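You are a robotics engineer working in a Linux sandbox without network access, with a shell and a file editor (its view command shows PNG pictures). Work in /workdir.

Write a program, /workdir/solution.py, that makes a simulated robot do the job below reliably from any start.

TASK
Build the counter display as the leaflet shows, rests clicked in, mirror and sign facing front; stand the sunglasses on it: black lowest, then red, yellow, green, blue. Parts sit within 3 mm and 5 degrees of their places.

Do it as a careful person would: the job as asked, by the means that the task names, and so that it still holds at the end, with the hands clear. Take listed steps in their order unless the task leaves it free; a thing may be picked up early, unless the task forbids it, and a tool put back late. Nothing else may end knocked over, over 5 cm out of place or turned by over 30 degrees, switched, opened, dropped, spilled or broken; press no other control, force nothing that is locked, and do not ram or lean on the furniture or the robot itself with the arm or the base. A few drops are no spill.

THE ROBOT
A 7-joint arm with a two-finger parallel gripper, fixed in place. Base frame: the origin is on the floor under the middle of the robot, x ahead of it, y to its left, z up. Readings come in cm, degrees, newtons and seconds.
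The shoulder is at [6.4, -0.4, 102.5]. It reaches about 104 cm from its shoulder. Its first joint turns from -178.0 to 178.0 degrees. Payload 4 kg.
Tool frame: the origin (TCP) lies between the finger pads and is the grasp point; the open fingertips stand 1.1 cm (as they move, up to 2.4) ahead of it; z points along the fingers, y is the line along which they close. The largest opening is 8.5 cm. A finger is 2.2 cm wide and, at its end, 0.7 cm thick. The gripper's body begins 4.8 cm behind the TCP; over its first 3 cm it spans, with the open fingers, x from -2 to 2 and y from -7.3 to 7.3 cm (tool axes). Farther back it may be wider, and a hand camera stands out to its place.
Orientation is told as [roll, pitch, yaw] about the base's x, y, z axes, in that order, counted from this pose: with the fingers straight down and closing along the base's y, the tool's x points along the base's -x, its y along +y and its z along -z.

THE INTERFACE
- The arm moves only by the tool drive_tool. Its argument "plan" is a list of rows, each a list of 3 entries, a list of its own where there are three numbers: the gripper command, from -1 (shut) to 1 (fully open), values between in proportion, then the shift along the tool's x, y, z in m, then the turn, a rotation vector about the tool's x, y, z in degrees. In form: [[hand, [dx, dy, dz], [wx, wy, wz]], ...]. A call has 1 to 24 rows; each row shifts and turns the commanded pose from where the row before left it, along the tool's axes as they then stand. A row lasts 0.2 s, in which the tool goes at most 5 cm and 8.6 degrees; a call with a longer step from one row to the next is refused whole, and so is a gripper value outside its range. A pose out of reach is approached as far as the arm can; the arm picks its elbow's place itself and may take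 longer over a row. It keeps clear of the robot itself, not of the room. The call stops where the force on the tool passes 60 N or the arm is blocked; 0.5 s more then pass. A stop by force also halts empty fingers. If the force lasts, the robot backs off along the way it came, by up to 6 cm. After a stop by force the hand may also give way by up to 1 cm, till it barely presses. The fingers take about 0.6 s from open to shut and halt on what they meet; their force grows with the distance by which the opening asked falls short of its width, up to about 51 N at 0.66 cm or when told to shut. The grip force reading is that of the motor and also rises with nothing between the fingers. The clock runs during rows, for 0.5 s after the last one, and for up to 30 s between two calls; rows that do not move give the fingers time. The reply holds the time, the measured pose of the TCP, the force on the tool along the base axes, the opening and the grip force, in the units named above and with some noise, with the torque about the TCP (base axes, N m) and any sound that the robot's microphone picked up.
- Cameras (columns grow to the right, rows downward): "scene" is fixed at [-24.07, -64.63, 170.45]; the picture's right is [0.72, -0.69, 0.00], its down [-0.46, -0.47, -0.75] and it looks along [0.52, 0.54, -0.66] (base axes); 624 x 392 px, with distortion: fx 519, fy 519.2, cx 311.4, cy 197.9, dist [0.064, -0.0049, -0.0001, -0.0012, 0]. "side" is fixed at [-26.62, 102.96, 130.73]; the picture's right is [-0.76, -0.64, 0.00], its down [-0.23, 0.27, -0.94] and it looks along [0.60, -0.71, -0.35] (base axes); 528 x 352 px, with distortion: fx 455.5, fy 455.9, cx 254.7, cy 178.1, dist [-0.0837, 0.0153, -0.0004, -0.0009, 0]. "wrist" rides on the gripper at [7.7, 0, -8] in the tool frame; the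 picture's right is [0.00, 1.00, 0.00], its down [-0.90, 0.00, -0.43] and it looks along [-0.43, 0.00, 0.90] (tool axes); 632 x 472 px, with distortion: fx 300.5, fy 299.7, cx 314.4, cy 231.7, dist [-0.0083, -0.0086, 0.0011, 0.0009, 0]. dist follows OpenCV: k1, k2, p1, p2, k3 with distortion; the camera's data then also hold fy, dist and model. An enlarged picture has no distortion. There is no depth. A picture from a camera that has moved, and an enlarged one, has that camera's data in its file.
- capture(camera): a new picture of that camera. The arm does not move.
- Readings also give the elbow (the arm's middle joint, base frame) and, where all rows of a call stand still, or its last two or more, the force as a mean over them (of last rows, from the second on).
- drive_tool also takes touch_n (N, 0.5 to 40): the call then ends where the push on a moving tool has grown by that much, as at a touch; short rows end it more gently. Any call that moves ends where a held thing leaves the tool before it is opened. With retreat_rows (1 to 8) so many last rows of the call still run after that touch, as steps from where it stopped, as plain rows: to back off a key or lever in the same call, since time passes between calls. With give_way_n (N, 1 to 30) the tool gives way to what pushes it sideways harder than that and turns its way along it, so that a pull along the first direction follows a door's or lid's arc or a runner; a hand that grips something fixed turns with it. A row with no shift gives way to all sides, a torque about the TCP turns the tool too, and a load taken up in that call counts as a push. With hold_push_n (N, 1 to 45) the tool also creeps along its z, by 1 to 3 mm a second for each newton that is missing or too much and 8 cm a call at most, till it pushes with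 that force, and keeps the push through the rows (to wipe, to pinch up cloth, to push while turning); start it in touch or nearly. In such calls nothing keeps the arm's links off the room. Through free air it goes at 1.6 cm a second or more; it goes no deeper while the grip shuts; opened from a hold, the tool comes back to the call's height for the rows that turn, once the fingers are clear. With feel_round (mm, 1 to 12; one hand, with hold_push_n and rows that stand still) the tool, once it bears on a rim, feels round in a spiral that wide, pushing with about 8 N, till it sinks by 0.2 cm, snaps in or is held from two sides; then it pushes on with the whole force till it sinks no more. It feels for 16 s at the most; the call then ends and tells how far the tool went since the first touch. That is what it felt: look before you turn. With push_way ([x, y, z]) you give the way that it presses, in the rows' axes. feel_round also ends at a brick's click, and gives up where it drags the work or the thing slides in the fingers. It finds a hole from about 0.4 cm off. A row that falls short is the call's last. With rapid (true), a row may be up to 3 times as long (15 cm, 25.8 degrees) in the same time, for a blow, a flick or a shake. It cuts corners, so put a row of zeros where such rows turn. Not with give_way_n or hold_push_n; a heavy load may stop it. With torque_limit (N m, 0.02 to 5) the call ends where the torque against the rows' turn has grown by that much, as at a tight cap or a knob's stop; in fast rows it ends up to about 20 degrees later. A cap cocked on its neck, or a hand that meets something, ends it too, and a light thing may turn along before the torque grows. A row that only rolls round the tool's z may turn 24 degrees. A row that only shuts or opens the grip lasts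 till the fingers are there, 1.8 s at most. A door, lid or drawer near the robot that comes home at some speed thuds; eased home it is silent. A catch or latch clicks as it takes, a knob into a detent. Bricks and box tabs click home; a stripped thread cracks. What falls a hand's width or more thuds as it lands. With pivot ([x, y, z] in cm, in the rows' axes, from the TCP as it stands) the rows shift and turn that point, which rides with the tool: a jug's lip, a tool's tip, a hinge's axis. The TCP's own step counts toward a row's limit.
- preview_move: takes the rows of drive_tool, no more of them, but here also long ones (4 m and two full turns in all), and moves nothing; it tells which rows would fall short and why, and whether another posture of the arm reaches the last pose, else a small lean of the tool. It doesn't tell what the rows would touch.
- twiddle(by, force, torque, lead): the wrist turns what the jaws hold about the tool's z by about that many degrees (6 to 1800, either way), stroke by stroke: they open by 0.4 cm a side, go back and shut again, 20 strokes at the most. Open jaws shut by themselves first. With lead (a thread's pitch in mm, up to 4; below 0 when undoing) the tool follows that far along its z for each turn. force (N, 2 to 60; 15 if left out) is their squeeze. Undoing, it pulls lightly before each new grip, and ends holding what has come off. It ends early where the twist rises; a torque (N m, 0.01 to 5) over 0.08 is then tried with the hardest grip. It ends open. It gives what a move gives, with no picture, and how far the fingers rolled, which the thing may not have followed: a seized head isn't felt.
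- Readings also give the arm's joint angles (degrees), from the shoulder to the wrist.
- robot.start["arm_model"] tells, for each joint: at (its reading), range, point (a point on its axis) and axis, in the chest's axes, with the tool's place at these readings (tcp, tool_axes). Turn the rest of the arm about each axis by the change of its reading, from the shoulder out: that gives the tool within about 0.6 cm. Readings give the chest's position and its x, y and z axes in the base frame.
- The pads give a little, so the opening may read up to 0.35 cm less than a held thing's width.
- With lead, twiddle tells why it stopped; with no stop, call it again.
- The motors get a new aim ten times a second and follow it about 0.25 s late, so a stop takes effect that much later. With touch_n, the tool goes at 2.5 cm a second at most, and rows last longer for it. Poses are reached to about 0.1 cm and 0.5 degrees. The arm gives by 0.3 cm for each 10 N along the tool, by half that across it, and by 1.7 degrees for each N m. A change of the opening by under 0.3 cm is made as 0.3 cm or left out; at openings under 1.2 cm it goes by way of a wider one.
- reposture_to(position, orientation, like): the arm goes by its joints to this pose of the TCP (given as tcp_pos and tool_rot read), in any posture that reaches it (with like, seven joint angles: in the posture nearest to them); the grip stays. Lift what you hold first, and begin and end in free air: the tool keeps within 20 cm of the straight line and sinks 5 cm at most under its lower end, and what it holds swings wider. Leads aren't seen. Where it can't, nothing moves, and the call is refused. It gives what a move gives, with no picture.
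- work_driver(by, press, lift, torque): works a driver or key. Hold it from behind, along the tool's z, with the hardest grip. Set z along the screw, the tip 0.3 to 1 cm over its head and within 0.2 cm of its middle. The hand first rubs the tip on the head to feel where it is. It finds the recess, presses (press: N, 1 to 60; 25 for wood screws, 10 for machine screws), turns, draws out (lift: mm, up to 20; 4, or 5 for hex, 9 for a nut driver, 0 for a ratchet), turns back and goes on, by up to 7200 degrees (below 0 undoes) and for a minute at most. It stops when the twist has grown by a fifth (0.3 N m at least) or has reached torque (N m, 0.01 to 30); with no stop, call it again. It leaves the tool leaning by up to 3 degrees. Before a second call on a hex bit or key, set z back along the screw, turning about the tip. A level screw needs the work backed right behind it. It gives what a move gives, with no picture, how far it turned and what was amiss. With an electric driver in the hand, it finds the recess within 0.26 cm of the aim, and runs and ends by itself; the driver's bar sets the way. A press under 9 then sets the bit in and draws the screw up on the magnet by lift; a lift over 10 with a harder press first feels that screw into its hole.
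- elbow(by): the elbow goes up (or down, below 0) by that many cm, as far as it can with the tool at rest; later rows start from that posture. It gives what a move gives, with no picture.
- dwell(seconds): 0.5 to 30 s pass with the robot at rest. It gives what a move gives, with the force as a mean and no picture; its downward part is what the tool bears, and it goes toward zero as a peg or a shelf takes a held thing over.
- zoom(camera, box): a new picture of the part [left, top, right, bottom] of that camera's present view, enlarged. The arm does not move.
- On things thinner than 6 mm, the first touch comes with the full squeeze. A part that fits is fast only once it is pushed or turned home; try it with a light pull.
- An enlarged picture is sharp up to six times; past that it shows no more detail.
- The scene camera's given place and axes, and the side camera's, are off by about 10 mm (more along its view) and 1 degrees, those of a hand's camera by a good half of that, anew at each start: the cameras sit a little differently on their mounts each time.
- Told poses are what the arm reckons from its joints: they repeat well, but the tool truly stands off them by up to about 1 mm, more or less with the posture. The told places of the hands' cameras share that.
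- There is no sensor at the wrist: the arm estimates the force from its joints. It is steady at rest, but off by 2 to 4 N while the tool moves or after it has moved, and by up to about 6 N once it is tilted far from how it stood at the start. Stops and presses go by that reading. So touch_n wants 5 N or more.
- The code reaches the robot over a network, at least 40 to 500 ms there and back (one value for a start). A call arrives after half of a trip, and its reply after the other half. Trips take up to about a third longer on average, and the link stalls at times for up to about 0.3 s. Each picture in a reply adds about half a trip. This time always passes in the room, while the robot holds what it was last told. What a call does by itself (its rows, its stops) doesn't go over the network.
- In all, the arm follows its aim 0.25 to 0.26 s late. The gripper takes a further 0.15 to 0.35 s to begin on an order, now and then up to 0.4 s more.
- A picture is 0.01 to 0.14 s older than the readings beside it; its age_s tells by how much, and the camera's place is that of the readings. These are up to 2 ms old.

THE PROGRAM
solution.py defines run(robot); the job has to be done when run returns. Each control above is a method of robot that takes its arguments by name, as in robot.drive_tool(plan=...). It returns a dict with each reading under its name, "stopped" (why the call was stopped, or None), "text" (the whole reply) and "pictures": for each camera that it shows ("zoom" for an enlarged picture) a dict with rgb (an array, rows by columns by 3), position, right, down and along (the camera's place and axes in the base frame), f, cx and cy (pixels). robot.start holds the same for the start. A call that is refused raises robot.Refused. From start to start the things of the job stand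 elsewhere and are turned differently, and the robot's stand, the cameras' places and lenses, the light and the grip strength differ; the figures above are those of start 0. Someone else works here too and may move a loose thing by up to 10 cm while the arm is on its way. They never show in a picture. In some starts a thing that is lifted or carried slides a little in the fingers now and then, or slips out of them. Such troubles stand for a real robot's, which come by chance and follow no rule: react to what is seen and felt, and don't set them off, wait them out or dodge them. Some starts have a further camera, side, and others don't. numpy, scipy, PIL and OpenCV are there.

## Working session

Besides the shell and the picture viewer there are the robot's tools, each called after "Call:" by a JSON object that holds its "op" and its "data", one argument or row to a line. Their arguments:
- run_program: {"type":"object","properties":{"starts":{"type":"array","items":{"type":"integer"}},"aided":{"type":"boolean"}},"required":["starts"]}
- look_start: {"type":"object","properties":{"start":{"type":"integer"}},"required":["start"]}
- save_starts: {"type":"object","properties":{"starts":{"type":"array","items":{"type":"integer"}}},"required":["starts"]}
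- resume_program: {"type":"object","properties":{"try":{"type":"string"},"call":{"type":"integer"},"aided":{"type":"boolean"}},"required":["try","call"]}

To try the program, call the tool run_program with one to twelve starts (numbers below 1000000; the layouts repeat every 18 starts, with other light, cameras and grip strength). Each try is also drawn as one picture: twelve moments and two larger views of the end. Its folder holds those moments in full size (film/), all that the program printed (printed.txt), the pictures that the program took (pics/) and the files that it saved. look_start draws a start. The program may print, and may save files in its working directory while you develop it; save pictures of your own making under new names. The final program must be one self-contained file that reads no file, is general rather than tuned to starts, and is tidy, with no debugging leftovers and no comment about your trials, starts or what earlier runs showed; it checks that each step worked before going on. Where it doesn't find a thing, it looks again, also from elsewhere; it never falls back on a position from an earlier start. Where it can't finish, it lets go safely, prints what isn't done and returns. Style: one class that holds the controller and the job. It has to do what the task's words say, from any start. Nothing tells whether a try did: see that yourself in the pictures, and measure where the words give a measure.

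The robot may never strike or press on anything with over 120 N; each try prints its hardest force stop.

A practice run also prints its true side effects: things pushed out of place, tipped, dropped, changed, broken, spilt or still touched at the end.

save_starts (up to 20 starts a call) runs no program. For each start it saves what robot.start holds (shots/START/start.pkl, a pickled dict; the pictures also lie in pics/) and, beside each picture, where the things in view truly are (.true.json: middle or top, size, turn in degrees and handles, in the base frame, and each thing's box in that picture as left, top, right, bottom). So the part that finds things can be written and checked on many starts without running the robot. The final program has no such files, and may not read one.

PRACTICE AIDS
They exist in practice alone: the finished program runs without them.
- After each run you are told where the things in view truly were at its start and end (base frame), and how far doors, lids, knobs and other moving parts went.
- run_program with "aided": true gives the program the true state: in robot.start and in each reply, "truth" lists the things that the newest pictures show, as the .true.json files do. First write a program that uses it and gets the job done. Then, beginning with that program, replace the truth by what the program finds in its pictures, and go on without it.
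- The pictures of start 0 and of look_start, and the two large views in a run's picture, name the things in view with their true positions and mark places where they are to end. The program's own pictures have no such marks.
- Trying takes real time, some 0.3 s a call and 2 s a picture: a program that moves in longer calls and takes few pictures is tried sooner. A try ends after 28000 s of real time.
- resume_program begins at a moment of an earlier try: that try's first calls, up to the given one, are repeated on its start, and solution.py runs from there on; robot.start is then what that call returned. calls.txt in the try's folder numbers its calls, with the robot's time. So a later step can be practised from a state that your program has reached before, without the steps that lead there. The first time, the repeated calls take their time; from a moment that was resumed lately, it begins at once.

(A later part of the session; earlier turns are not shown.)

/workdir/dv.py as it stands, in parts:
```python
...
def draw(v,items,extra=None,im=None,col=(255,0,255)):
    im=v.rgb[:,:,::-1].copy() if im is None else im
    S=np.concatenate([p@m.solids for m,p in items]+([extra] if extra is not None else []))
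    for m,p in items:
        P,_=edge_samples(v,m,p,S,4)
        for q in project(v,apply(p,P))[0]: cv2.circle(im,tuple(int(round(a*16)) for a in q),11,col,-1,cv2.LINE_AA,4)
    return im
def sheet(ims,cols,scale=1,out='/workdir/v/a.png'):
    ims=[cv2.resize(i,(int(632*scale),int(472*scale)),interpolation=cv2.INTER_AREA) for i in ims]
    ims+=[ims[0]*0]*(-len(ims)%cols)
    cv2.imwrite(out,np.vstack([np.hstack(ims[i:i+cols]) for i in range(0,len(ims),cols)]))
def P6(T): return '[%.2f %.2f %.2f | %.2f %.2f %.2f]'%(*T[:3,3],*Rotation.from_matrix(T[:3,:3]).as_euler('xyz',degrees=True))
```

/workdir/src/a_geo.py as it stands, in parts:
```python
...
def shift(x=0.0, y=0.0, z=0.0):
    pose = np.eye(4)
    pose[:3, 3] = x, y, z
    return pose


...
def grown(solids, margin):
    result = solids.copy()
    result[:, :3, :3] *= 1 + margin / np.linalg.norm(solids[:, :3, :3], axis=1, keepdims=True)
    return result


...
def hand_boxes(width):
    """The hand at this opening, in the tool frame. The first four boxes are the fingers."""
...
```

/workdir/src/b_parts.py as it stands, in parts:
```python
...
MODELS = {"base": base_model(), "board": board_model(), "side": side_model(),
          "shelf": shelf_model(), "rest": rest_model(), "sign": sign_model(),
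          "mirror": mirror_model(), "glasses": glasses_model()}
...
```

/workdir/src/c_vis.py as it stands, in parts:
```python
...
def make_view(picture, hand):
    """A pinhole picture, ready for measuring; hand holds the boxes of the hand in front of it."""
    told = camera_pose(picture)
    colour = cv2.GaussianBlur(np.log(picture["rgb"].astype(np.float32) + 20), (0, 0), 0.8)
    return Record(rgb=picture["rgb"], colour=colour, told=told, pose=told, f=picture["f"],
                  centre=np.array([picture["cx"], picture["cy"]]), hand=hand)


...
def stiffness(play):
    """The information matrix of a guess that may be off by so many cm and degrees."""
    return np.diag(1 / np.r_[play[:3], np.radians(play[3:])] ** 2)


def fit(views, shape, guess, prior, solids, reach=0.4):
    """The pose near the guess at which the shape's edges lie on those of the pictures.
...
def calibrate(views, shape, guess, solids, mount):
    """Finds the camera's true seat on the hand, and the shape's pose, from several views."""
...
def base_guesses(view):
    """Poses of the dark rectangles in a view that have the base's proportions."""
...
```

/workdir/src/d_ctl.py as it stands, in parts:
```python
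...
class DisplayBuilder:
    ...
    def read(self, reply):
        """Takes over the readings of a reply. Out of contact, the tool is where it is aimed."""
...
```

```bash
cd /workdir && cat src/c_vis.py src/d_ctl.py
```

```text
# ---------------------------------------------------------------------------- vision


def camera_pose(picture):
    axes = np.array([picture["right"], picture["down"], picture["along"]]).T
    pose = shift(*picture["position"])
    pose[:3, :3] = Rotation.from_matrix(axes).as_matrix()
    return pose


def make_view(picture, hand):
    """A pinhole picture, ready for measuring; hand holds the boxes of the hand in front of it."""
    told = camera_pose(picture)
    colour = cv2.GaussianBlur(np.log(picture["rgb"].astype(np.float32) + 20), (0, 0), 0.8)
    return Record(rgb=picture["rgb"], colour=colour, told=told, pose=told, f=picture["f"],
                  centre=np.array([picture["cx"], picture["cy"]]), hand=hand)


def project(view, points):
    """Pixels and depths of points."""
    local = (points - view.pose[:3, 3]) @ view.pose[:3, :3]
    depth = np.maximum(local[..., 2], 0.1)
    return local[..., :2] / depth[..., None] * view.f + view.centre, depth


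def in_picture(view, pixels, border=3):
    size = np.array(view.colour.shape[1::-1])
    return ((pixels > border) & (pixels < size - 1 - border)).all(-1)


def edge_samples(view, shape, pose, solids, spacing=6):
    """Points on the visible edges of a shape, in its frame, with their edges' directions."""
    ends, depth = project(view, apply(pose, shape.edges))
    length = np.linalg.norm(ends[:, 1] - ends[:, 0], axis=1)
    counts = np.where((length > 5) & (depth > 1).any(1), np.clip(length / spacing, 1, 250), 0)
    counts = counts.astype(int)
    edge = np.repeat(np.arange(len(counts)), counts)
    share = (np.arange(len(edge)) - np.repeat(np.cumsum(counts) - counts, counts) + 0.5)
    way = shape.edges[edge, 1] - shape.edges[edge, 0]
    points = shape.edges[edge, 0] + way * (share / counts[edge])[:, None]
    world = apply(pose, points)
    pixels, depth = project(view, world)
    seen = in_picture(view, pixels) & (depth > 3)
    solids = np.concatenate([solids, pose @ shape.solids, view.hand])
    seen[seen] = ~hidden(view.pose[:3, 3], world[seen], solids)
    return points[seen], way[seen] / np.linalg.norm(way[seen], axis=1, keepdims=True)


def edge_candidates(view, shape, pose, solids, reach):
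    """For points on a shape's edges, the picture's edges within reach of them."""
    points, ways = edge_samples(view, shape, pose, solids)
    if not len(points):
        return None
    pixels, depth = project(view, apply(pose, points))
    along = project(view, apply(pose, points + 0.01 * ways))[0] - pixels
    along /= np.maximum(np.linalg.norm(along, axis=1, keepdims=True), 1e-9)
    across = along[:, ::-1] * (-1, 1)
    span = int(np.clip(reach * view.f / np.median(depth), 3, 60)) + 2
    steps = np.arange(-span, span + 1)
    line = pixels[:, None] + steps[:, None] * across[:, None]
    profile = sum(cv2.remap(view.colour, (line + offset * along[:, None]).astype(np.float32), None,
                            cv2.INTER_LINEAR, borderMode=cv2.BORDER_REPLICATE)
                  for offset in (-2.4, -1.2, 0, 1.2, 2.4)) / 5
    slope = np.linalg.norm(profile[:, 2:] - profile[:, :-2], axis=2) / 2
    before, here, after = slope[:, :-2], slope[:, 1:-1], slope[:, 2:]
    floor = max(0.012, 2.2 * np.percentile(slope, 35))
    peak = (here > before) & (here >= after) & (here > floor)
    offsets = steps[2:-2] + 0.5 * (before - after) / np.minimum(before - 2 * here + after, -1e-9)
    strength = np.where(peak, np.clip((here - floor) / 0.08, 0.05, 1) ** 0.7, 0)
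    return Record(view=view, points=points, pixels=pixels, across=across, strength=strength,
                  offsets=np.where(peak, offsets, 0), scale=depth / view.f)


def edge_pull(found, pose, blur):
    """Normal equations for a small move of the shape (first six) and of the camera (last six),
    and for each edge point how well an edge of the picture bears it out."""
    view = found.view
    world = apply(pose, found.points)
    pixels, depth = project(view, world)
    miss = found.offsets - ((pixels - found.pixels) * found.across).sum(1)[:, None]
    sigma = np.maximum(blur / found.scale, 0.9)[:, None]
    share = found.strength * np.exp(-0.5 * (miss / sigma) ** 2)
    share /= share.sum(1, keepdims=True) + 0.12
    weight = share.sum(1)
    normal = np.c_[found.across, -((pixels - view.centre) * found.across).sum(1) / view.f]
    own = normal @ view.pose[:3, :3].T @ pose[:3, :3]
    local = (world - view.pose[:3, 3]) @ view.pose[:3, :3]
    slopes = np.c_[own, np.cross(found.points, own), -normal, -np.cross(local, normal)]
    trust = 1 / (0.05 ** 2 + found.scale ** 2)
    pull = (share * miss).sum(1) * depth / view.f
    return slopes.T @ (slopes * (weight * trust)[:, None]), slopes.T @ (pull * trust), weight


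def twist(vector):
    return shift(*vector[:3]) @ spin(vector[3:])


def untwist(pose):
    return np.r_[pose[:3, 3], rotation_vector(pose)]


def stiffness(play):
    """The information matrix of a guess that may be off by so many cm and degrees."""
    return np.diag(1 / np.r_[play[:3], np.radians(play[3:])] ** 2)


def fit(views, shape, guess, prior, solids, reach=0.4):
    """The pose near the guess at which the shape's edges lie on those of the pictures.
    Gives the pose, the share of visible edge that was found, and how much edge was visible."""
    pose, weights = guess, np.zeros(0)
    for distance in (reach, min(reach, max(reach / 2.5, 0.2)), 0.1):
        found = [edge_candidates(view, shape, pose, solids, distance) for view in views]
        found = [item for item in found if item]
        if not found:
            return Record(pose=guess, support=0.0, count=0, information=prior)
        for blur in np.geomspace(distance / 2, distance / 5, 6):
            pulls = [edge_pull(item, pose, blur) for item in found]
            information = prior + sum(pull[0][:6, :6] for pull in pulls)
            push = sum(pull[1][:6] for pull in pulls) - prior @ untwist(inverse(guess) @ pose)
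            pose = pose @ twist(np.linalg.solve(information, push))
        weights = np.concatenate([pull[2] for pull in pulls])
    return Record(pose=pose, support=weights.mean(), count=len(weights), information=information)


def calibrate(views, shape, guess, solids, mount):
    """Finds the camera's true seat on the hand, and the shape's pose, from several views."""
    pose = guess
    prior = np.diag(1 / np.r_[[5] * 3, np.radians([1, 1, 5]), [0.6] * 3, np.radians([0.6] * 3)] ** 2)
    for distance in (1.6, 1.0, 0.6, 0.3, 0.15, 0.1):
        for view in views:
            view.pose = view.told @ mount
        found = [edge_candidates(view, shape, pose, solids, distance) for view in views]
        found = [item for item in found if item]
        for blur in np.geomspace(distance / 2, distance / 5, 6):
            pulls = [edge_pull(item, pose, blur) for item in found]
            offset = np.r_[untwist(inverse(guess) @ pose), untwist(mount)]
            step = np.linalg.solve(prior + sum(pull[0] for pull in pulls),
                                   sum(pull[1] for pull in pulls) - prior @ offset)
            pose, mount = pose @ twist(step[:6]), mount @ twist(step[6:])
            for view in views:
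                view.pose = view.told @ mount
    return pose, mount, min((pull[2].mean() for pull in pulls), default=0.0)


def on_plane(view, pixels, height):
    """Where the rays through these pixels meet the level plane at this height."""
    rays = np.c_[(pixels - view.centre) / view.f, np.ones(len(pixels))] @ view.pose[:3, :3].T
    eye = view.pose[:3, 3]
    return eye + rays * ((height - eye[2]) / np.minimum(rays[:, 2], -0.05))[:, None]


def base_guesses(view):
    """Poses of the dark rectangles in a view that have the base's proportions."""
    grey = view.colour.mean(2)
    guesses = []
    for drop in (0.55, 0.75, 0.95):
        dark = (grey < np.percentile(grey, 70) - drop).astype(np.uint8)
        dark = cv2.morphologyEx(dark, cv2.MORPH_OPEN, np.ones((7, 7), np.uint8))
        for contour in cv2.findContours(dark, cv2.RETR_EXTERNAL, cv2.CHAIN_APPROX_NONE)[0]:
            pixels = contour[:, 0].astype(float)
            if cv2.contourArea(contour) < 3000 or not in_picture(view, pixels).all():
                continue
            eye = view.pose[:3, 3]
            flat = on_plane(view, pixels, eye[2] - 50)[:, :2].astype(np.float32)
            middle, size, angle = cv2.minAreaRect(flat)
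            if not 1.3 < max(size) / min(size) < 1.8 or cv2.contourArea(flat) < 0.85 * np.prod(size):
                continue
            angle = (angle + (90 if size[0] < size[1] else 0) + 90) % 180 - 90
            centre = eye + (np.r_[middle, eye[2] - 50] - eye) * np.sqrt(29 * 19 / np.prod(size))
            guesses.append(shift(*centre) @ turn("z", angle))
    return guesses


def group(members):
    """One rigid shape from pairs of a shape and its pose."""
    return Record(solids=np.concatenate([pose @ shape.solids for shape, pose in members]),
                  edges=np.concatenate([apply(pose, shape.edges) for shape, pose in members]))


# ---------------------------------------------------------------------------- the job


class DisplayBuilder:
    """Drives the arm, keeps track of the parts by sight, and builds the display."""

    def __init__(self, robot):
        self.robot = robot
        self.heard = ""
        self.read(robot.start)
        self.opening = self.width
        self.arm = robot.start["arm_model"]
        self.chest = shift(*robot.start["chest position"])
        self.chest[:3, :3] = np.array(robot.start["chest axes"]).T
        points = apply(self.chest, self.arm["point"])
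        self.shoulder = np.r_[points[0, :2], points[1, 2]]
        self.upper_arm = np.linalg.norm(points[3] - points[1])
        self.forearm = np.linalg.norm(points[5] - points[3])
        self.hand_length = np.linalg.norm(apply(self.chest, self.arm["tcp"]) - points[5])
        picture = robot.start["pictures"]["wrist"]
        self.lens = Record(f=picture["f"], centre=np.array([picture["cx"], picture["cy"]]),
                           size=np.array(picture["rgb"].shape[1::-1]),
                           seat=inverse(self.tool) @ camera_pose(picture))
        self.mount = np.eye(4)
        self.frames = {}
        self.parts = []

    # ------------------------------------------------------------------------ the arm

    def read(self, reply):
        """Takes over the readings of a reply. Out of contact, the tool is where it is aimed."""
        self.tool = shift(*reply["tcp_pos"])
        self.tool[:3, :3] = Rotation.from_euler("xyz", reply["tool_rot"], degrees=True).as_matrix()
        self.aim = self.tool = self.tool @ DOWN
        self.width = reply["width"]
        self.force = np.array(reply["force"])
        self.joints = np.array(reply["joint angles"])
        self.stopped = reply.get("stopped")
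        lines = reply.get("text", "").splitlines()
        self.fell_short = any(line.startswith("out of reach") for line in lines)
        self.heard += " ".join(line for line in lines if line.startswith("heard"))

    def posture(self, poses):
        """For tool poses, with the elbow up: the room left before the arm's limits (negative
        where it can't get there), the wrist's bend and the last joint's angle."""
        poses = np.array(poses)
        way = poses[:, :3, 2]
        span = poses[:, :3, 3] - self.hand_length * way - self.shoulder
        length = np.linalg.norm(span, axis=1, keepdims=True)
        ahead = span / length
        up = (0, 0, 1) - ahead * ahead[:, 2:]
        up /= np.linalg.norm(up, axis=1, keepdims=True)
        near = (length ** 2 + self.upper_arm ** 2 - self.forearm ** 2) / (2 * length)
        forearm = span - near * ahead - np.sqrt(np.maximum(self.upper_arm ** 2 - near ** 2, 0)) * up
        forearm /= np.linalg.norm(forearm, axis=1, keepdims=True)
        bend = np.degrees(np.arccos(np.clip((forearm * way).sum(1), -1, 1)))
        roll = np.degrees(np.arctan2((forearm * poses[:, :3, 1]).sum(1),
                                     (forearm * poses[:, :3, 0]).sum(1)))
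        room = np.min([self.upper_arm + self.forearm - 0.7 - length[:, 0], length[:, 0] - 27,
                       (112 - bend) / 2, (bend - 12) / 2], axis=0)
        return room, bend, roll

    def eased(self, pose):
        """The pose, leaned about the TCP just enough to be in reach."""
        if self.posture([pose])[0][0] >= 0:
            return pose
        out = pose[:3, 3] - self.shoulder
        axis = np.cross(out, (0, 0, 1)) / np.linalg.norm(out[:2])
        angles = np.radians(sorted(np.arange(-40, 60, 0.5), key=abs))
        poses = np.tile(pose, (len(angles), 1, 1))
        poses[:, :3, :3] = Rotation.from_rotvec(angles[:, None] * axis).as_matrix() @ pose[:3, :3]
        return poses[np.argmax(np.minimum(self.posture(poses)[0], 0))]

    def run_rows(self, poses, **guards):
        """Leads the tool through the poses, one row each. Tells whether it went all the way."""
        grip = float(np.clip(self.opening / 4.25 - 1, -1, 1))
        poses = list(poses) + [poses[-1]]
        for first in range(0, len(poses), 24):
            batch = poses[first:first + 24]
            steps = [inverse(a) @ b for a, b in zip([self.aim] + batch, batch)]
            plan = [[grip, (step[:3, 3] / 100).tolist(), np.degrees(rotation_vector(step)).tolist()]
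                    for step in steps]
            self.read(self.robot.drive_tool(plan=plan, **guards))
            if self.stopped or self.fell_short:
                return False
            if first + 24 < len(poses):
                self.aim = batch[-1]
        return True

    def follow(self, path, pace=4.0, **guards):
        """Goes along a path of poses at this pace (cm a row), starting and ending gently."""
        path = [self.aim] + list(path)
        costs = [max(distance, angle / 1.8) for distance, angle in map(difference, path, path[1:])]
        marks = np.r_[0, np.cumsum(costs)]
        stops, done = [], 0.0
        while done < marks[-1] - 1e-6 or not stops:
            done = min(marks[-1], done + min(pace, 1.2 + done, 0.8 + (marks[-1] - done) / 2))
            stops.append(done)
        poses = []
        for stop in stops:
            index = int(np.clip(np.searchsorted(marks, stop) - 1, 0, len(costs) - 1))
            share = (stop - marks[index]) / costs[index] if costs[index] > 1e-9 else 1.0
            start, end = path[index], path[index + 1]
            pose = start @ spin(rotation_vector(inverse(start) @ end) * share)
            pose[:3, 3] = start[:3, 3] + (end[:3, 3] - start[:3, 3]) * share
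            poses.append(pose)
        return self.run_rows(poses, **guards)

    def settle(self, pose):
        """Takes out what is left between the tool and a pose that it has been sent to."""
        for _ in range(2):
            distance, angle = difference(self.tool, pose)
            if distance < 0.07 and angle < 0.3:
                break
            self.follow([pose], pace=1.0)

    def set_opening(self, opening):
        aim, self.opening = self.aim, opening
        if self.run_rows([aim]):
            self.aim = aim

    def joints_for(self, pose):
        """Joint angles that put the tool at this pose with the elbow up."""
        span = pose[:3, 3] - self.hand_length * pose[:3, 2] - self.shoulder
        _, bend, roll = self.posture([pose])
        length, a, b = np.linalg.norm(span), self.upper_arm, self.forearm
        lift = np.arccos(span[2] / length) - np.arccos((a * a + length ** 2 - b * b) / (2 * a * length))
        fold = np.pi - np.arccos((a * a + b * b - length ** 2) / (2 * a * b))
        return np.array([np.degrees(np.arctan2(span[1], span[0])), np.degrees(lift), 0,
                         np.degrees(fold), 0, bend[0], np.clip(roll[0], -170, 170)])

    def straighten(self, pose):
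        """Goes to an upright pose in free air with the elbow up and the wrist unwound."""
        angles = Rotation.from_matrix((pose @ DOWN)[:3, :3]).as_euler("xyz", degrees=True)
        try:
            self.read(self.robot.reposture_to(position=pose[:3, 3].tolist(), orientation=angles.tolist(),
                                              like=self.joints_for(pose).tolist()))
        except self.robot.Refused:
            self.travel(pose)

    # ------------------------------------------------------------------------ the room

    def pose_of(self, part):
        return (self.tool if part.anchor == "tool" else self.frames[part.anchor]) @ part.local

    def put(self, part, pose, anchor):
        part.anchor = anchor
        part.local = inverse(self.tool if anchor == "tool" else self.frames[anchor]) @ pose

    def solids(self, without=()):
        """The boxes of all things whose place is known, but for those left out."""
        things = [self.frames[name] @ MODELS[name].solids for name in ("board", "base")
                  if name in self.frames and name not in without]
        things += [self.pose_of(part) @ part.shape.solids for part in self.parts
                   if part.anchor and not any(part is other for other in without)]
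        if "room" in self.frames:
            things.append(self.frames["room"] @ SURROUNDINGS)
        return np.concatenate(things + [np.zeros((0, 4, 4))])

    def held(self):
        return [part for part in self.parts if part.anchor == "tool"]

    def gaps(self, poses, limit=2.0):
        """How far the hand, and what it holds, would be from everything else at these poses."""
        body = np.concatenate([hand_boxes(max(self.width, self.opening))]
                              + [part.local @ part.shape.solids for part in self.held()])
        return clearance(np.array(poses)[:, None] @ body, self.solids(self.held()), limit)

    def route(self, goal, height, back):
        """A path to the goal: up to a height, drawn back toward the robot, across, and down."""
        corners = [self.aim]
        for pose in (self.aim, goal):
            if height or back:
                corners.append(shift(-back, 0, max(height - pose[2, 3], 0)) @ pose)
        corners.append(goal)
        best = None
        for extra in (0, 1, -1):
            path = []
            for index, (start, end) in enumerate(zip(corners, corners[1:])):
                turns = extra if index == len(corners) // 2 - 1 else 0
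                distance, angle = difference(start, end)
                count = int(max(distance / 1.5, (angle + 360 * abs(turns)) / 5)) + 1
                path += glide(start, end, np.arange(1, count + 1) / count, turns)
            path = [self.eased(pose) for pose in path[:-1]] + [goal]
            roll = np.unwrap(np.r_[self.joints[6], self.posture([self.aim] + path)[2]], period=360)[1:]
            strain = np.abs(np.diff(roll)).sum() + 3 * max(abs(roll[-1]) - 165, 0)
            strain += 1000 * (np.abs(roll[1:]).max() > max(200, abs(roll[0]) + 5))
            if best is None or strain < best[0]:
                best = strain, path
            if strain < 120:
                break
        return best[1]

    def travel(self, goal):
        """Goes to the goal by the shortest of some routes that keeps clear of the room."""
        ends = self.gaps([self.aim, goal])
        floor = self.frames["board"][2, 3] if "board" in self.frames else goal[2, 3]
        low = max(self.aim[2, 3], goal[2, 3])
        choices = [(0, 0)] + sorted(((max(low, floor + 10) + rise, back) for rise in (0, 4, 9, 15, 22, 30)
                                     for back in (0, 6, 14)), key=lambda choice: choice[0] + 0.7 * choice[1])
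        best = None
        for height, back in choices:
            path = self.route(goal, height, back)
            points = np.array(path)[:, :3, 3]
            wanted = np.minimum(ends[0] + 0.15 * np.linalg.norm(points - self.aim[:3, 3], axis=1),
                                ends[1] + 0.15 * np.linalg.norm(points - goal[:3, 3], axis=1))
            spare = (self.gaps(path) - np.minimum(wanted - 0.15, 1.8)).min()
            spare = min(spare, self.posture(path)[0].min() + 0.5)
            if best is None or spare > best[0]:
                best = spare, path
            if spare >= 0:
                break
        arrived = self.follow(best[1])
        if arrived and max(np.divide(difference(self.tool, goal), (0.3, 1.0))) > 1:
            arrived = self.follow([goal])
        return arrived

    # ------------------------------------------------------------------------ looking

    def look(self, points=None, margin=1.0):
        """A picture from the hand's camera, enlarged to what it can see of these points."""
        size = self.lens.size
        low, extent = np.zeros(2), size.astype(float)
        if points is not None:
            camera = Record(pose=self.tool @ self.lens.seat @ self.mount, **vars(self.lens))
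            pixels, depth = project(camera, np.reshape(points, (-1, 3)))
            border = (margin * self.lens.f / depth)[:, None]
            first = np.clip((pixels - border).min(0), 0, size)
            last = np.clip((pixels + border).max(0), 0, size)
            extent = size * np.clip(((last - first) / size).max(), 0.2, 1)
            low = np.clip((first + last - extent) / 2, 0, size - extent)
        box = np.r_[low, low + extent].round().astype(int).tolist()
        picture = self.robot.zoom(camera="wrist", box=box)["pictures"]["zoom"]
        view = make_view(picture, self.tool @ grown(hand_boxes(self.width)[:13], 0.15))
        view.pose = view.told @ self.mount
        return view

    def viewpoint(self, target, distance, heading, lean=(0, 0), aside=0):
        """A tool pose from which the camera sees the target just clear of the fingers."""
        pose = turn("x", lean[0]) @ turn("y", lean[1]) @ turn("z", heading) @ DOWN
        sight = np.radians(aside)
        spot = self.lens.seat[:3, 3] + distance * np.array([-np.sin(sight), 0, np.cos(sight)])
        return self.eased(shift(*(target - pose[:3, :3] @ spot)) @ pose)

    def find_base(self):
        """Looks for the base from high up, from one place after another."""
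        height = self.shoulder[2] + 14
        for x, y in ((45, 10), (45, -12), (45, 32), (58, 10), (32, 10)):
            self.travel(self.eased(shift(x, y, height) @ turn("z", -180) @ turn("y", 20) @ DOWN))
            view = self.look()
            fits = [fit([view], MODELS["base"], guess, stiffness([3, 3, 3, 1, 1, 5]), view.hand, 1.5)
                    for guess in base_guesses(view)]
            best = max(fits, key=lambda found: found.support, default=None)
            if best and best.support > 0.4:
                return best.pose
        return None
```

```bash
cd /workdir && cat devhook.py e2.py dv.py build.sh; ls runs runs/014_start14
```

```text
import pickle, time
def P6(T): return '[%.2f %.2f %.2f | %.2f %.2f %.2f]'%(*T[:3,3],*Rotation.from_matrix(T[:3,:3]).as_euler('xyz',degrees=True))
class Dev(DisplayBuilder):
    n=0
    def look(s,*a,**k):
        v=super().look(*a,**k); Dev.n+=1; v.n=Dev.n
        pickle.dump(dict(rgb=v.rgb,told=v.told,f=v.f,centre=v.centre,tool=s.tool,width=s.width,mount=s.mount,frames=dict(s.frames),parts=[(p.name,p.kind,p.anchor,p.local) for p in s.parts]),open('v%03d.pkl'%Dev.n,'wb'))
        return v
    def read(s,r):
        super().read(r); s.last=r
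        if r.get('stopped') or 'out of reach' in r.get('text',''): print('   !',r['tcp_pos'],r['force'],[l[:110] for l in r['text'].split('\n') if l.startswith(('stop','out'))])
def run(robot):
    s=Dev(robot); t0=time.time()
    print('q',s.joints,np.round(s.joints_for(s.tool)),s.upper_arm,s.forearm,s.hand_length)
    up=s.eased(shift(0,0,max(0,116-s.tool[2,3]))@s.tool); s.follow([up])
    s.straighten(shift(40,10,116)@turn('z',-180)@DOWN); print('q',s.joints,np.round(s.joints_for(s.tool)))
    B=s.find_base(); print('base',P6(B))
    B=shift(*B[:3,3])@turn('z',np.degrees(np.arctan2(B[1,0],B[0,0])))
    s.frames.update(base=B,board=B@shift(0,0,-1.6),room=B@shift(0,0,-1.6))
    for y in(-13.7,13.7): s.parts.append(Record(name='side',kind='side',shape=MODELS['side'],anchor='board',local=shift(-.2,y,.1)))
    V=[]
    for d,h,lean,a in((42,-180,(0,-5),5),(38,-270,(-15,-10),5),(40,-180,(0,-35),5),(38,-90,(15,-10),5),(34,-15,(0,-25),5),(26,-15,(0,0),12)):
        G=s.viewpoint(B[:3,3],d,h,lean,a); ok=s.travel(G); V.append(s.look(apply(B,MODELS['base'].edges),3))
        print(ok,np.round(difference(s.tool,G),2),np.round(s.gaps([G],5),1),s.joints.round(),s.joints_for(s.tool).round())
    pose,s.mount,sup=calibrate(V,MODELS['base'],B,s.solids(('base',)),s.mount)
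    print('cal',P6(pose),P6(s.mount),round(sup,2))
    B=pose; s.frames.update(base=B,board=B@shift(0,0,-1.6)); K=s.frames['board']
    for c,d,h,lean in(((-2,28,0),34,-90,(0,0)),((-2,28,0),30,-90,(20,-15)),((-2,-32,0),32,-180,(0,-15)),((-2,-32,0),30,-270,(0,-15))):
        G=s.viewpoint(apply(K,c),d,h,lean,8); ok=s.travel(G); s.look(apply(K,np.add(c,[(a,b,0) for a in(-18,18) for b in(-13,13)])))
        print(ok,np.round(difference(s.tool,G),2),s.joints.round(),s.joints_for(s.tool).round())
    for w in(3,0): s.set_opening(w); s.look(apply(s.tool,[(a,b,c) for a in(-1,1) for b in(-3,3) for c in(-2,2.4)]))
    G=s.eased(B@shift(-6,0,3.4)@turn('z',-90)@DOWN); s.travel(G); s.settle(G); s.look(); z0=s.tool[2,3]; f0=s.force[2]
    for i in range(7):
        a=s.aim; n=shift(0,0,-.7 if i==0 else -.1)@a; s.follow([n],pace=.2); s.aim=n; print('(%.2f %.1f)'%(s.tool[2,3]-B[2,3],s.force[2]-f0),end='')
    s.follow([shift(0,0,10)@s.tool]); print(' t',s.last['t'],round(time.time()-t0))
"""dev helpers"""
import pickle,sys,json,glob
exec(''.join(open('/workdir/src/'+f).read() for f in ('a_geo.py','b_parts.py','c_vis.py')))
np.set_printoptions(precision=2,suppress=True,linewidth=170)
M0=twist(np.r_[.066,-.153,.571,np.radians([.05,.311,.204])])
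def oldview(f,mount=M0):
    d=pickle.load(open(f,'rb')); p=dict(list(d['pictures'].values())[0])
    if 'dist' in p:
        K=np.array([[p['f'],0,p['cx']],[0,p['fy'],p['cy']],[0,0,1]]); K2=K.copy(); K2[1,1]=p['f']
        p['rgb']=cv2.undistort(p['rgb'],K,np.array(p['dist'],float),None,K2)
    c=camera_pose(p); m=shift(7.7,0,-8.05); m[:3,:3]=np.array([[0,1,0],[-0.903,0,-0.43],[-0.43,0,0.903]]).T
    T=d['T'] if 'T' in d else c@inverse(m)
    v=make_view(p,T@hand_boxes(d.get('w',8.5))[:13]); v.pose=v.told@mount; return v
def draw(v,items,extra=None,im=None,col=(255,0,255)):
    im=v.rgb[:,:,::-1].copy() if im is None else im
    S=np.concatenate([p@m.solids for m,p in items]+([extra] if extra is not None else []))
    for m,p in items:
        P,_=edge_samples(v,m,p,S,4)
        for q in project(v,apply(p,P))[0]: cv2.circle(im,tuple(int(round(a*16)) for a in q),11,col,-1,cv2.LINE_AA,4)
    return im
def sheet(ims,cols,scale=1,out='/workdir/v/a.png'):
    ims=[cv2.resize(i,(int(632*scale),int(472*scale)),interpolation=cv2.INTER_AREA) for i in ims]
    ims+=[ims[0]*0]*(-len(ims)%cols)
    cv2.imwrite(out,np.vstack([np.hstack(ims[i:i+cols]) for i in range(0,len(ims),cols)]))
def P6(T): return '[%.2f %.2f %.2f | %.2f %.2f %.2f]'%(*T[:3,3],*Rotation.from_matrix(T[:3,:3]).as_euler('xyz',degrees=True))
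#!/bin/bash
# build.sh extra-files...
cd /workdir; cat src/a_geo.py src/b_parts.py src/c_vis.py src/d_ctl.py "$@" > solution.py; python3 -c "import solution"
runs:
002_start1
003_start0
004_start0
005_start0
006_start0
007_start0
008_start0
009_start0
010_start0
011_start0
012_start0
013_start14
014_start14

runs/014_start14:
calls.txt
film
film.png
pics
printed.txt
solution.py
v001.pkl
v002.pkl
v003.pkl
v004.pkl
v005.pkl
v006.pkl
v007.pkl
v008.pkl
v009.pkl
v010.pkl
v011.pkl
v012.pkl
v013.pkl
v014.pkl
v015.pkl
v016.pkl
```

```bash
cd /workdir && cat runs/014_start14/printed.txt && cat >> dv.py <<'EOF'
def load(f,mount=None):
    d=pickle.load(open(f,'rb'))
    t=d['told']; p=dict(rgb=d['rgb'],position=t[:3,3],right=t[:3,0],down=t[:3,1],along=t[:3,2],f=d['f'],cx=d['centre'][0],cy=d['centre'][1])
    v=make_view(p,d['tool']@grown(hand_boxes(d['width'])[:13],.15)); v.pose=v.told@(d['mount'] if mount is None else mount); v.d=d; return v
EOF
cat > t.py <<'EOF'
exec(open('dv.py').read())
V=[load(f,np.eye(4)) for f in sorted(glob.glob('runs/014_start14/v*.pkl'))]
B=shift(50.3,12.5,76.5)
sheet([draw(v,[(MODELS['base'],B)]) for v in V],4,.6)
for v in V[:3]: print([P6(g) for g in base_guesses(v)])
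EOF
python3 t.py
```

```text
q [129.8 -43.6  80.5  93.   43.   94.3 131.3] [  4.  12.   0.  91.   0.  76. 170.] 42.08242662300244 31.44556975087893 30.95001615508721
q [ 20.6   5.4   5.2  80.   -0.5  94.6 -15.4] [ 16.   5.   0.  80.   0.  95. -16.]
base [50.83 14.46 80.53 | -4.87 3.89 -2.48]
True [0.04 0.3 ] [5] [ 18.   9.  -5.  80.   3.  86. -23.] [ 22.   9.   0.  80.   0.  86. -22.]
True [0.1  0.54] [5] [  46.   24.    2.   72.   17.   87. -134.] [  45.   24.    0.   72.    0.   87. -135.]
True [0.12 0.5 ] [5] [ 52. -18. -12. 132.  34.  54. -82.] [ 70. -18.   0. 133.   0.  59. -89.]
True [0.16 0.4 ] [5] [113. -47.  68.  99.  40.  82.  44.] [ -8.   6.   0.  98.   0.  70. 103.]
True [0.07 0.29] [5] [137. -41.  64. 113.  61.  84.  82.] [ 28.  -2.   0. 111.   0.  49. 129.]
True [0.08 0.28] [5] [155. -58.  87.  84.  58.  96. 104.] [ 16.  28.   0.  83.   0.  70. 149.]
cal [50.14 15.21 78.84 | 6.07 -4.03 -3.00] [-1.61 0.45 -0.65 | 0.74 1.39 0.20] 0.26
   ! [51.16, 27.41, 101.91] [-0.3, 2.5, 1.3] ['out of reach, approached as far as the arm can: row 7 (row 7: joint 1 at its end (1 is at the shoulder); short']
False [13.62 36.3 ] [175. -54.  94.  71.  54.  98.  59.] [31. 31.  0. 69.  0. 80. 95.]
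True [0.08 0.28] [161. -41.  92. 109.  58.  54.  -1.] [ 37.  15.   0. 107.   0.  35.  58.]
True [0.24 0.33] [ 78. -42.  77. 124.  49.  60. -24.] [-35.   5.   0. 122.   0.  42.  43.]
True [0.03 0.3 ] [ 90. -20. 103. 123.  24.  40. -90.] [-25.   8.   0. 121.   0.  38. -58.]
(2.30 0.6)(2.22 0.1)(2.09 0.3)(2.01 0.6)(1.91 0.7)(1.82 0.9)(1.70 0.9) t 74.9 58
[]
[]
['[50.82 14.84 81.52 | 0.00 0.00 -0.56]']
```

View /workdir/v/a.png

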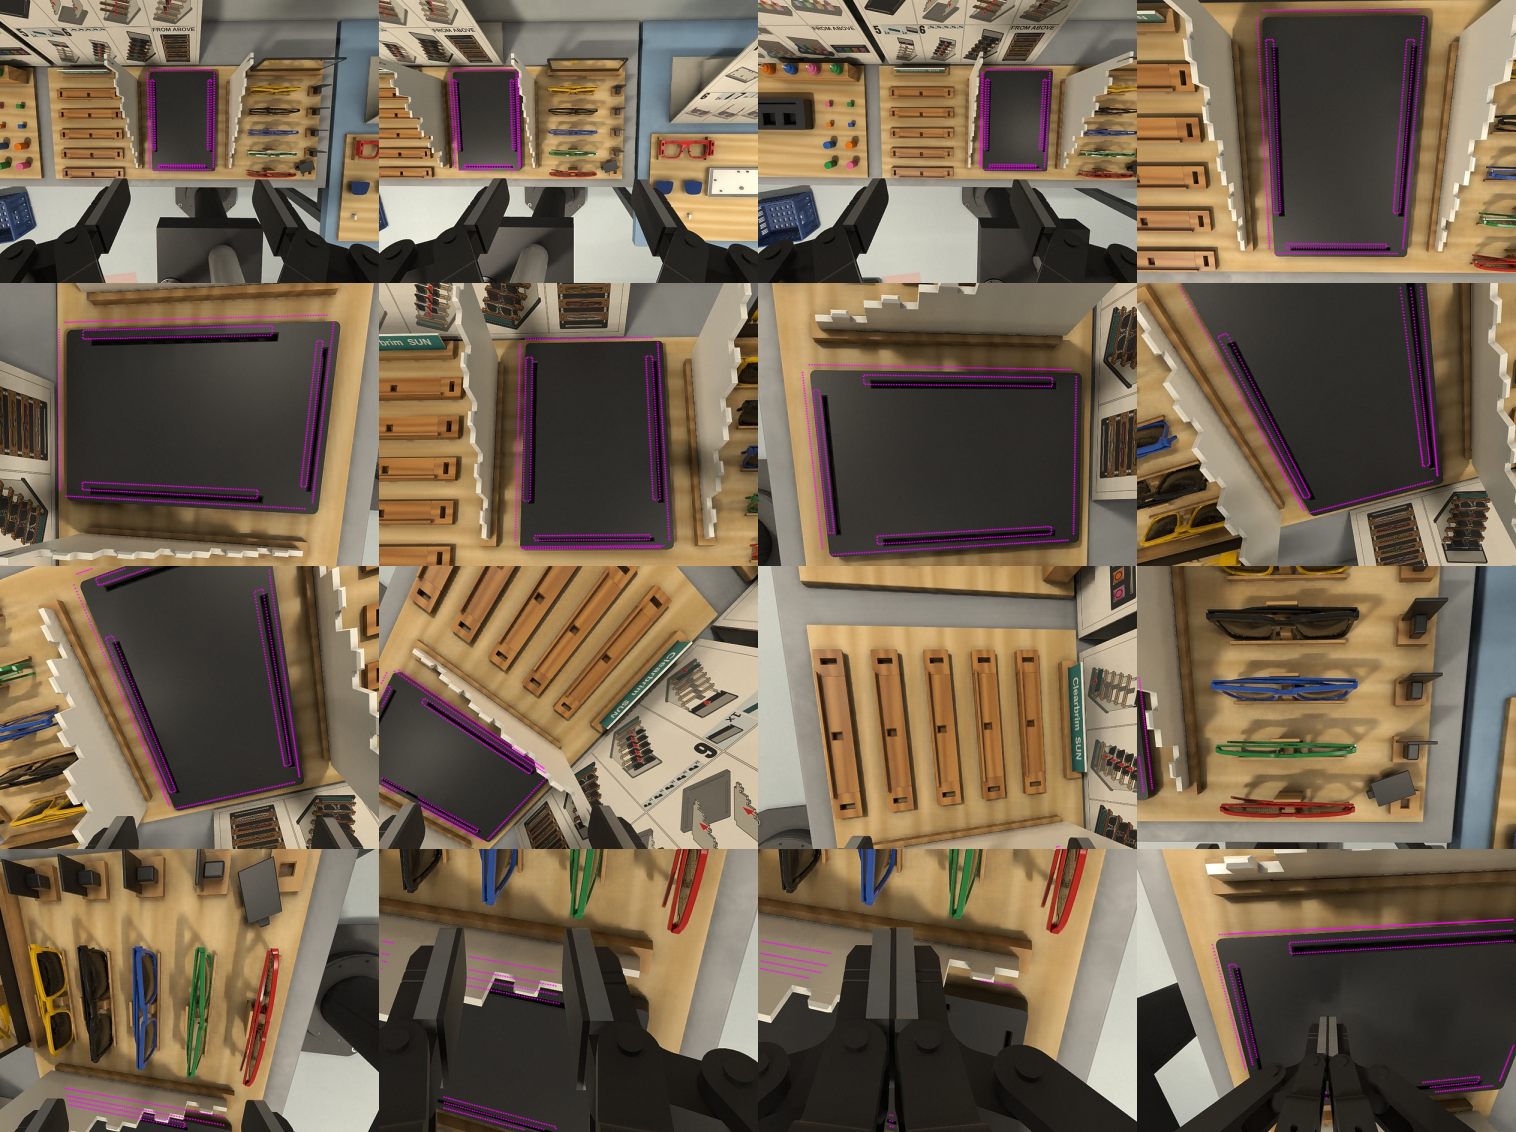

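```bash
cd /workdir && cat > t.py <<'EOF'
exec(open('dv.py').read())
import time
V=[load(f,np.eye(4)) for f in sorted(glob.glob('runs/014_start14/v*.pkl'))]
B=shift(50.3,12.5,76.5)
S=np.concatenate([B@shift(-.2,y,-1.5)@MODELS['side'].solids for y in(-13.7,13.7)])
t=time.time()
pose,mount,sup=calibrate(V[3:9],MODELS['base'],B,S,np.eye(4)); print(P6(pose),P6(mount),sup,time.time()-t)
for v in V: v.pose=v.told@mount
for v in V[:9]:
    r=fit([v],MODELS['base'],pose,stiffness([3,3,3,1,1,5]),S,.5); print(P6(r.pose),round(r.support,2),r.count)
ims=[draw(v,[(MODELS['base'],pose)],S) for v in V[3:7]]
for v in V[:2]:
    g=v.colour.mean(2); ims.append(cv2.cvtColor(sum((g<np.percentile(g,70)-d).astype(np.uint8)*80 for d in(.55,.75,.95)),cv2.COLOR_GRAY2BGR))
sheet(ims,3,.8)
EOF
python3 t.py; cat shots/14/pics/*scene*.true.json | python3 -c "
import json,sys
d=json.load(sys.stdin)
for t in (d if isinstance(d,list) else d.get('things',d)): print(t)
" | cut -c1-200 | head -40
```

```text
[50.26 12.64 76.70 | -0.09 0.17 -0.40] [0.08 -0.31 -0.44 | 0.06 -1.14 0.22] 0.6754731784593107 0.19802331924438477
[50.28 12.81 76.60 | 0.11 0.34 -0.32] 0.71 189
[50.42 13.03 76.60 | 0.51 0.18 -0.37] 0.69 213
[50.13 12.72 76.60 | -0.51 0.20 -0.49] 0.79 215
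[50.27 12.65 76.67 | -0.20 0.12 -0.41] 0.77 457
[50.27 12.65 76.72 | 0.20 0.16 -0.41] 0.73 523
[50.29 12.56 76.70 | 0.16 0.08 -0.39] 0.79 448
[50.24 12.64 76.68 | -0.15 0.21 -0.33] 0.7 518
[50.20 12.65 76.75 | 0.06 0.25 -0.40] 0.67 378
[50.23 12.62 76.72 | -0.07 0.01 -0.35] 0.74 401
{'name': 'stepped side', 'centre': [50.1, 26.2, 84.3], 'size': [0.6, 26.0, 18.6], 'yaw': -90.0, 'tilt': 0, 'foot_top_z': [75.0, 93.6], 'box': [252, 172, 331, 271]}
{'name': 'stepped side', 'centre': [50.1, -1.2, 84.3], 'size': [0.6, 26.0, 18.6], 'yaw': -90.0, 'tilt': 0, 'foot_top_z': [75.0, 93.6], 'box': [322, 119, 392, 207]}
{'name': 'display shelf', 'centre': [34.8, 40.5, 75.6], 'size': [19.0, 3.0, 1.5], 'yaw': -90.0, 'tilt': 0, 'foot_top_z': [74.9, 76.4], 'box': [264, 286, 329, 356]}
{'name': 'black display sunglasses', 'centre': [53.1, -12.7, 77.3], 'size': [13.6, 1.1, 4.8], 'yaw': -90.0, 'tilt': 4, 'foot_top_z': [74.9, 79.8], 'box': [355, 139, 383, 167]}
{'name': 'display shelf', 'centre': [40.8, 40.5, 75.6], 'size': [19.0, 3.0, 1.5], 'yaw': -90.0, 'tilt': 0, 'foot_top_z': [74.9, 76.4], 'box': [246, 271, 311, 337]}
{'name': 'red display sunglasses', 'centre': [35.1, -12.7, 77.3], 'size': [13.6, 1.1, 4.8], 'yaw': -90.0, 'tilt': 4, 'foot_top_z': [74.9, 79.8], 'box': [404, 167, 431, 200]}
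{'name': 'display shelf', 'centre': [46.8, 40.5, 75.6], 'size': [19.0, 3.0, 1.5], 'yaw': -90.0, 'tilt': 0, 'foot_top_z': [74.9, 76.4], 'box': [229, 257, 293, 320]}
{'name': 'yellow display sunglasses', 'centre': [59.1, -12.7, 77.3], 'size': [13.6, 1.1, 4.8], 'yaw': -90.0, 'tilt': 4, 'foot_top_z': [74.9, 79.8], 'box': [344, 136, 367, 155]}
{'name': 'display shelf', 'centre': [52.8, 40.5, 75.6], 'size': [19.0, 3.0, 1.5], 'yaw': -90.0, 'tilt': 0, 'foot_top_z': [74.9, 76.4], 'box': [213, 243, 277, 303]}
{'name': 'green display sunglasses', 'centre': [41.1, -12.7, 77.3], 'size': [13.6, 1.1, 4.8], 'yaw': -90.0, 'tilt': 4, 'foot_top_z': [74.9, 79.8], 'box': [387, 158, 414, 190]}
{'name': 'display shelf', 'centre': [58.8, 40.5, 75.6], 'size': [19.0, 3.0, 1.5], 'yaw': -90.0, 'tilt': 0, 'foot_top_z': [74.9, 76.4], 'box': [198, 231, 262, 287]}
{'name': 'blue display sunglasses', 'centre': [47.1, -12.7, 77.3], 'size': [13.6, 1.1, 4.8], 'yaw': -90.0, 'tilt': 4, 'foot_top_z': [74.9, 79.8], 'box': [371, 148, 398, 180]}
{'name': 'display mirror', 'centre': [64.8, -16.0, 80.5], 'size': [19.0, 0.3, 11.0], 'yaw': -90.0, 'tilt': 0, 'foot_top_z': [75.0, 86.0], 'box': [330, 108, 357, 140]}
{'name': 'name sign', 'centre': [64.8, 40.5, 76.7], 'size': [14.0, 0.3, 3.4], 'yaw': -90.0, 'tilt': 0, 'foot_top_z': [75.0, 78.4], 'box': [192, 222, 236, 261]}
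{'name': 'nose rest', 'centre': [37.1, -23.5, 75.9], 'size': [2.8, 2.0, 4.9], 'yaw': 20.0, 'tilt': 90, 'foot_top_z': [74.9, 76.9], 'box': [425, 156, 437, 168]}
{'name': 'nose rest', 'centre': [41.3, -25.5, 77.6], 'size': [2.8, 2.0, 4.9], 'yaw': -90.0, 'tilt': 0, 'foot_top_z': [75.1, 80.0], 'box': [416, 142, 426, 157]}
```

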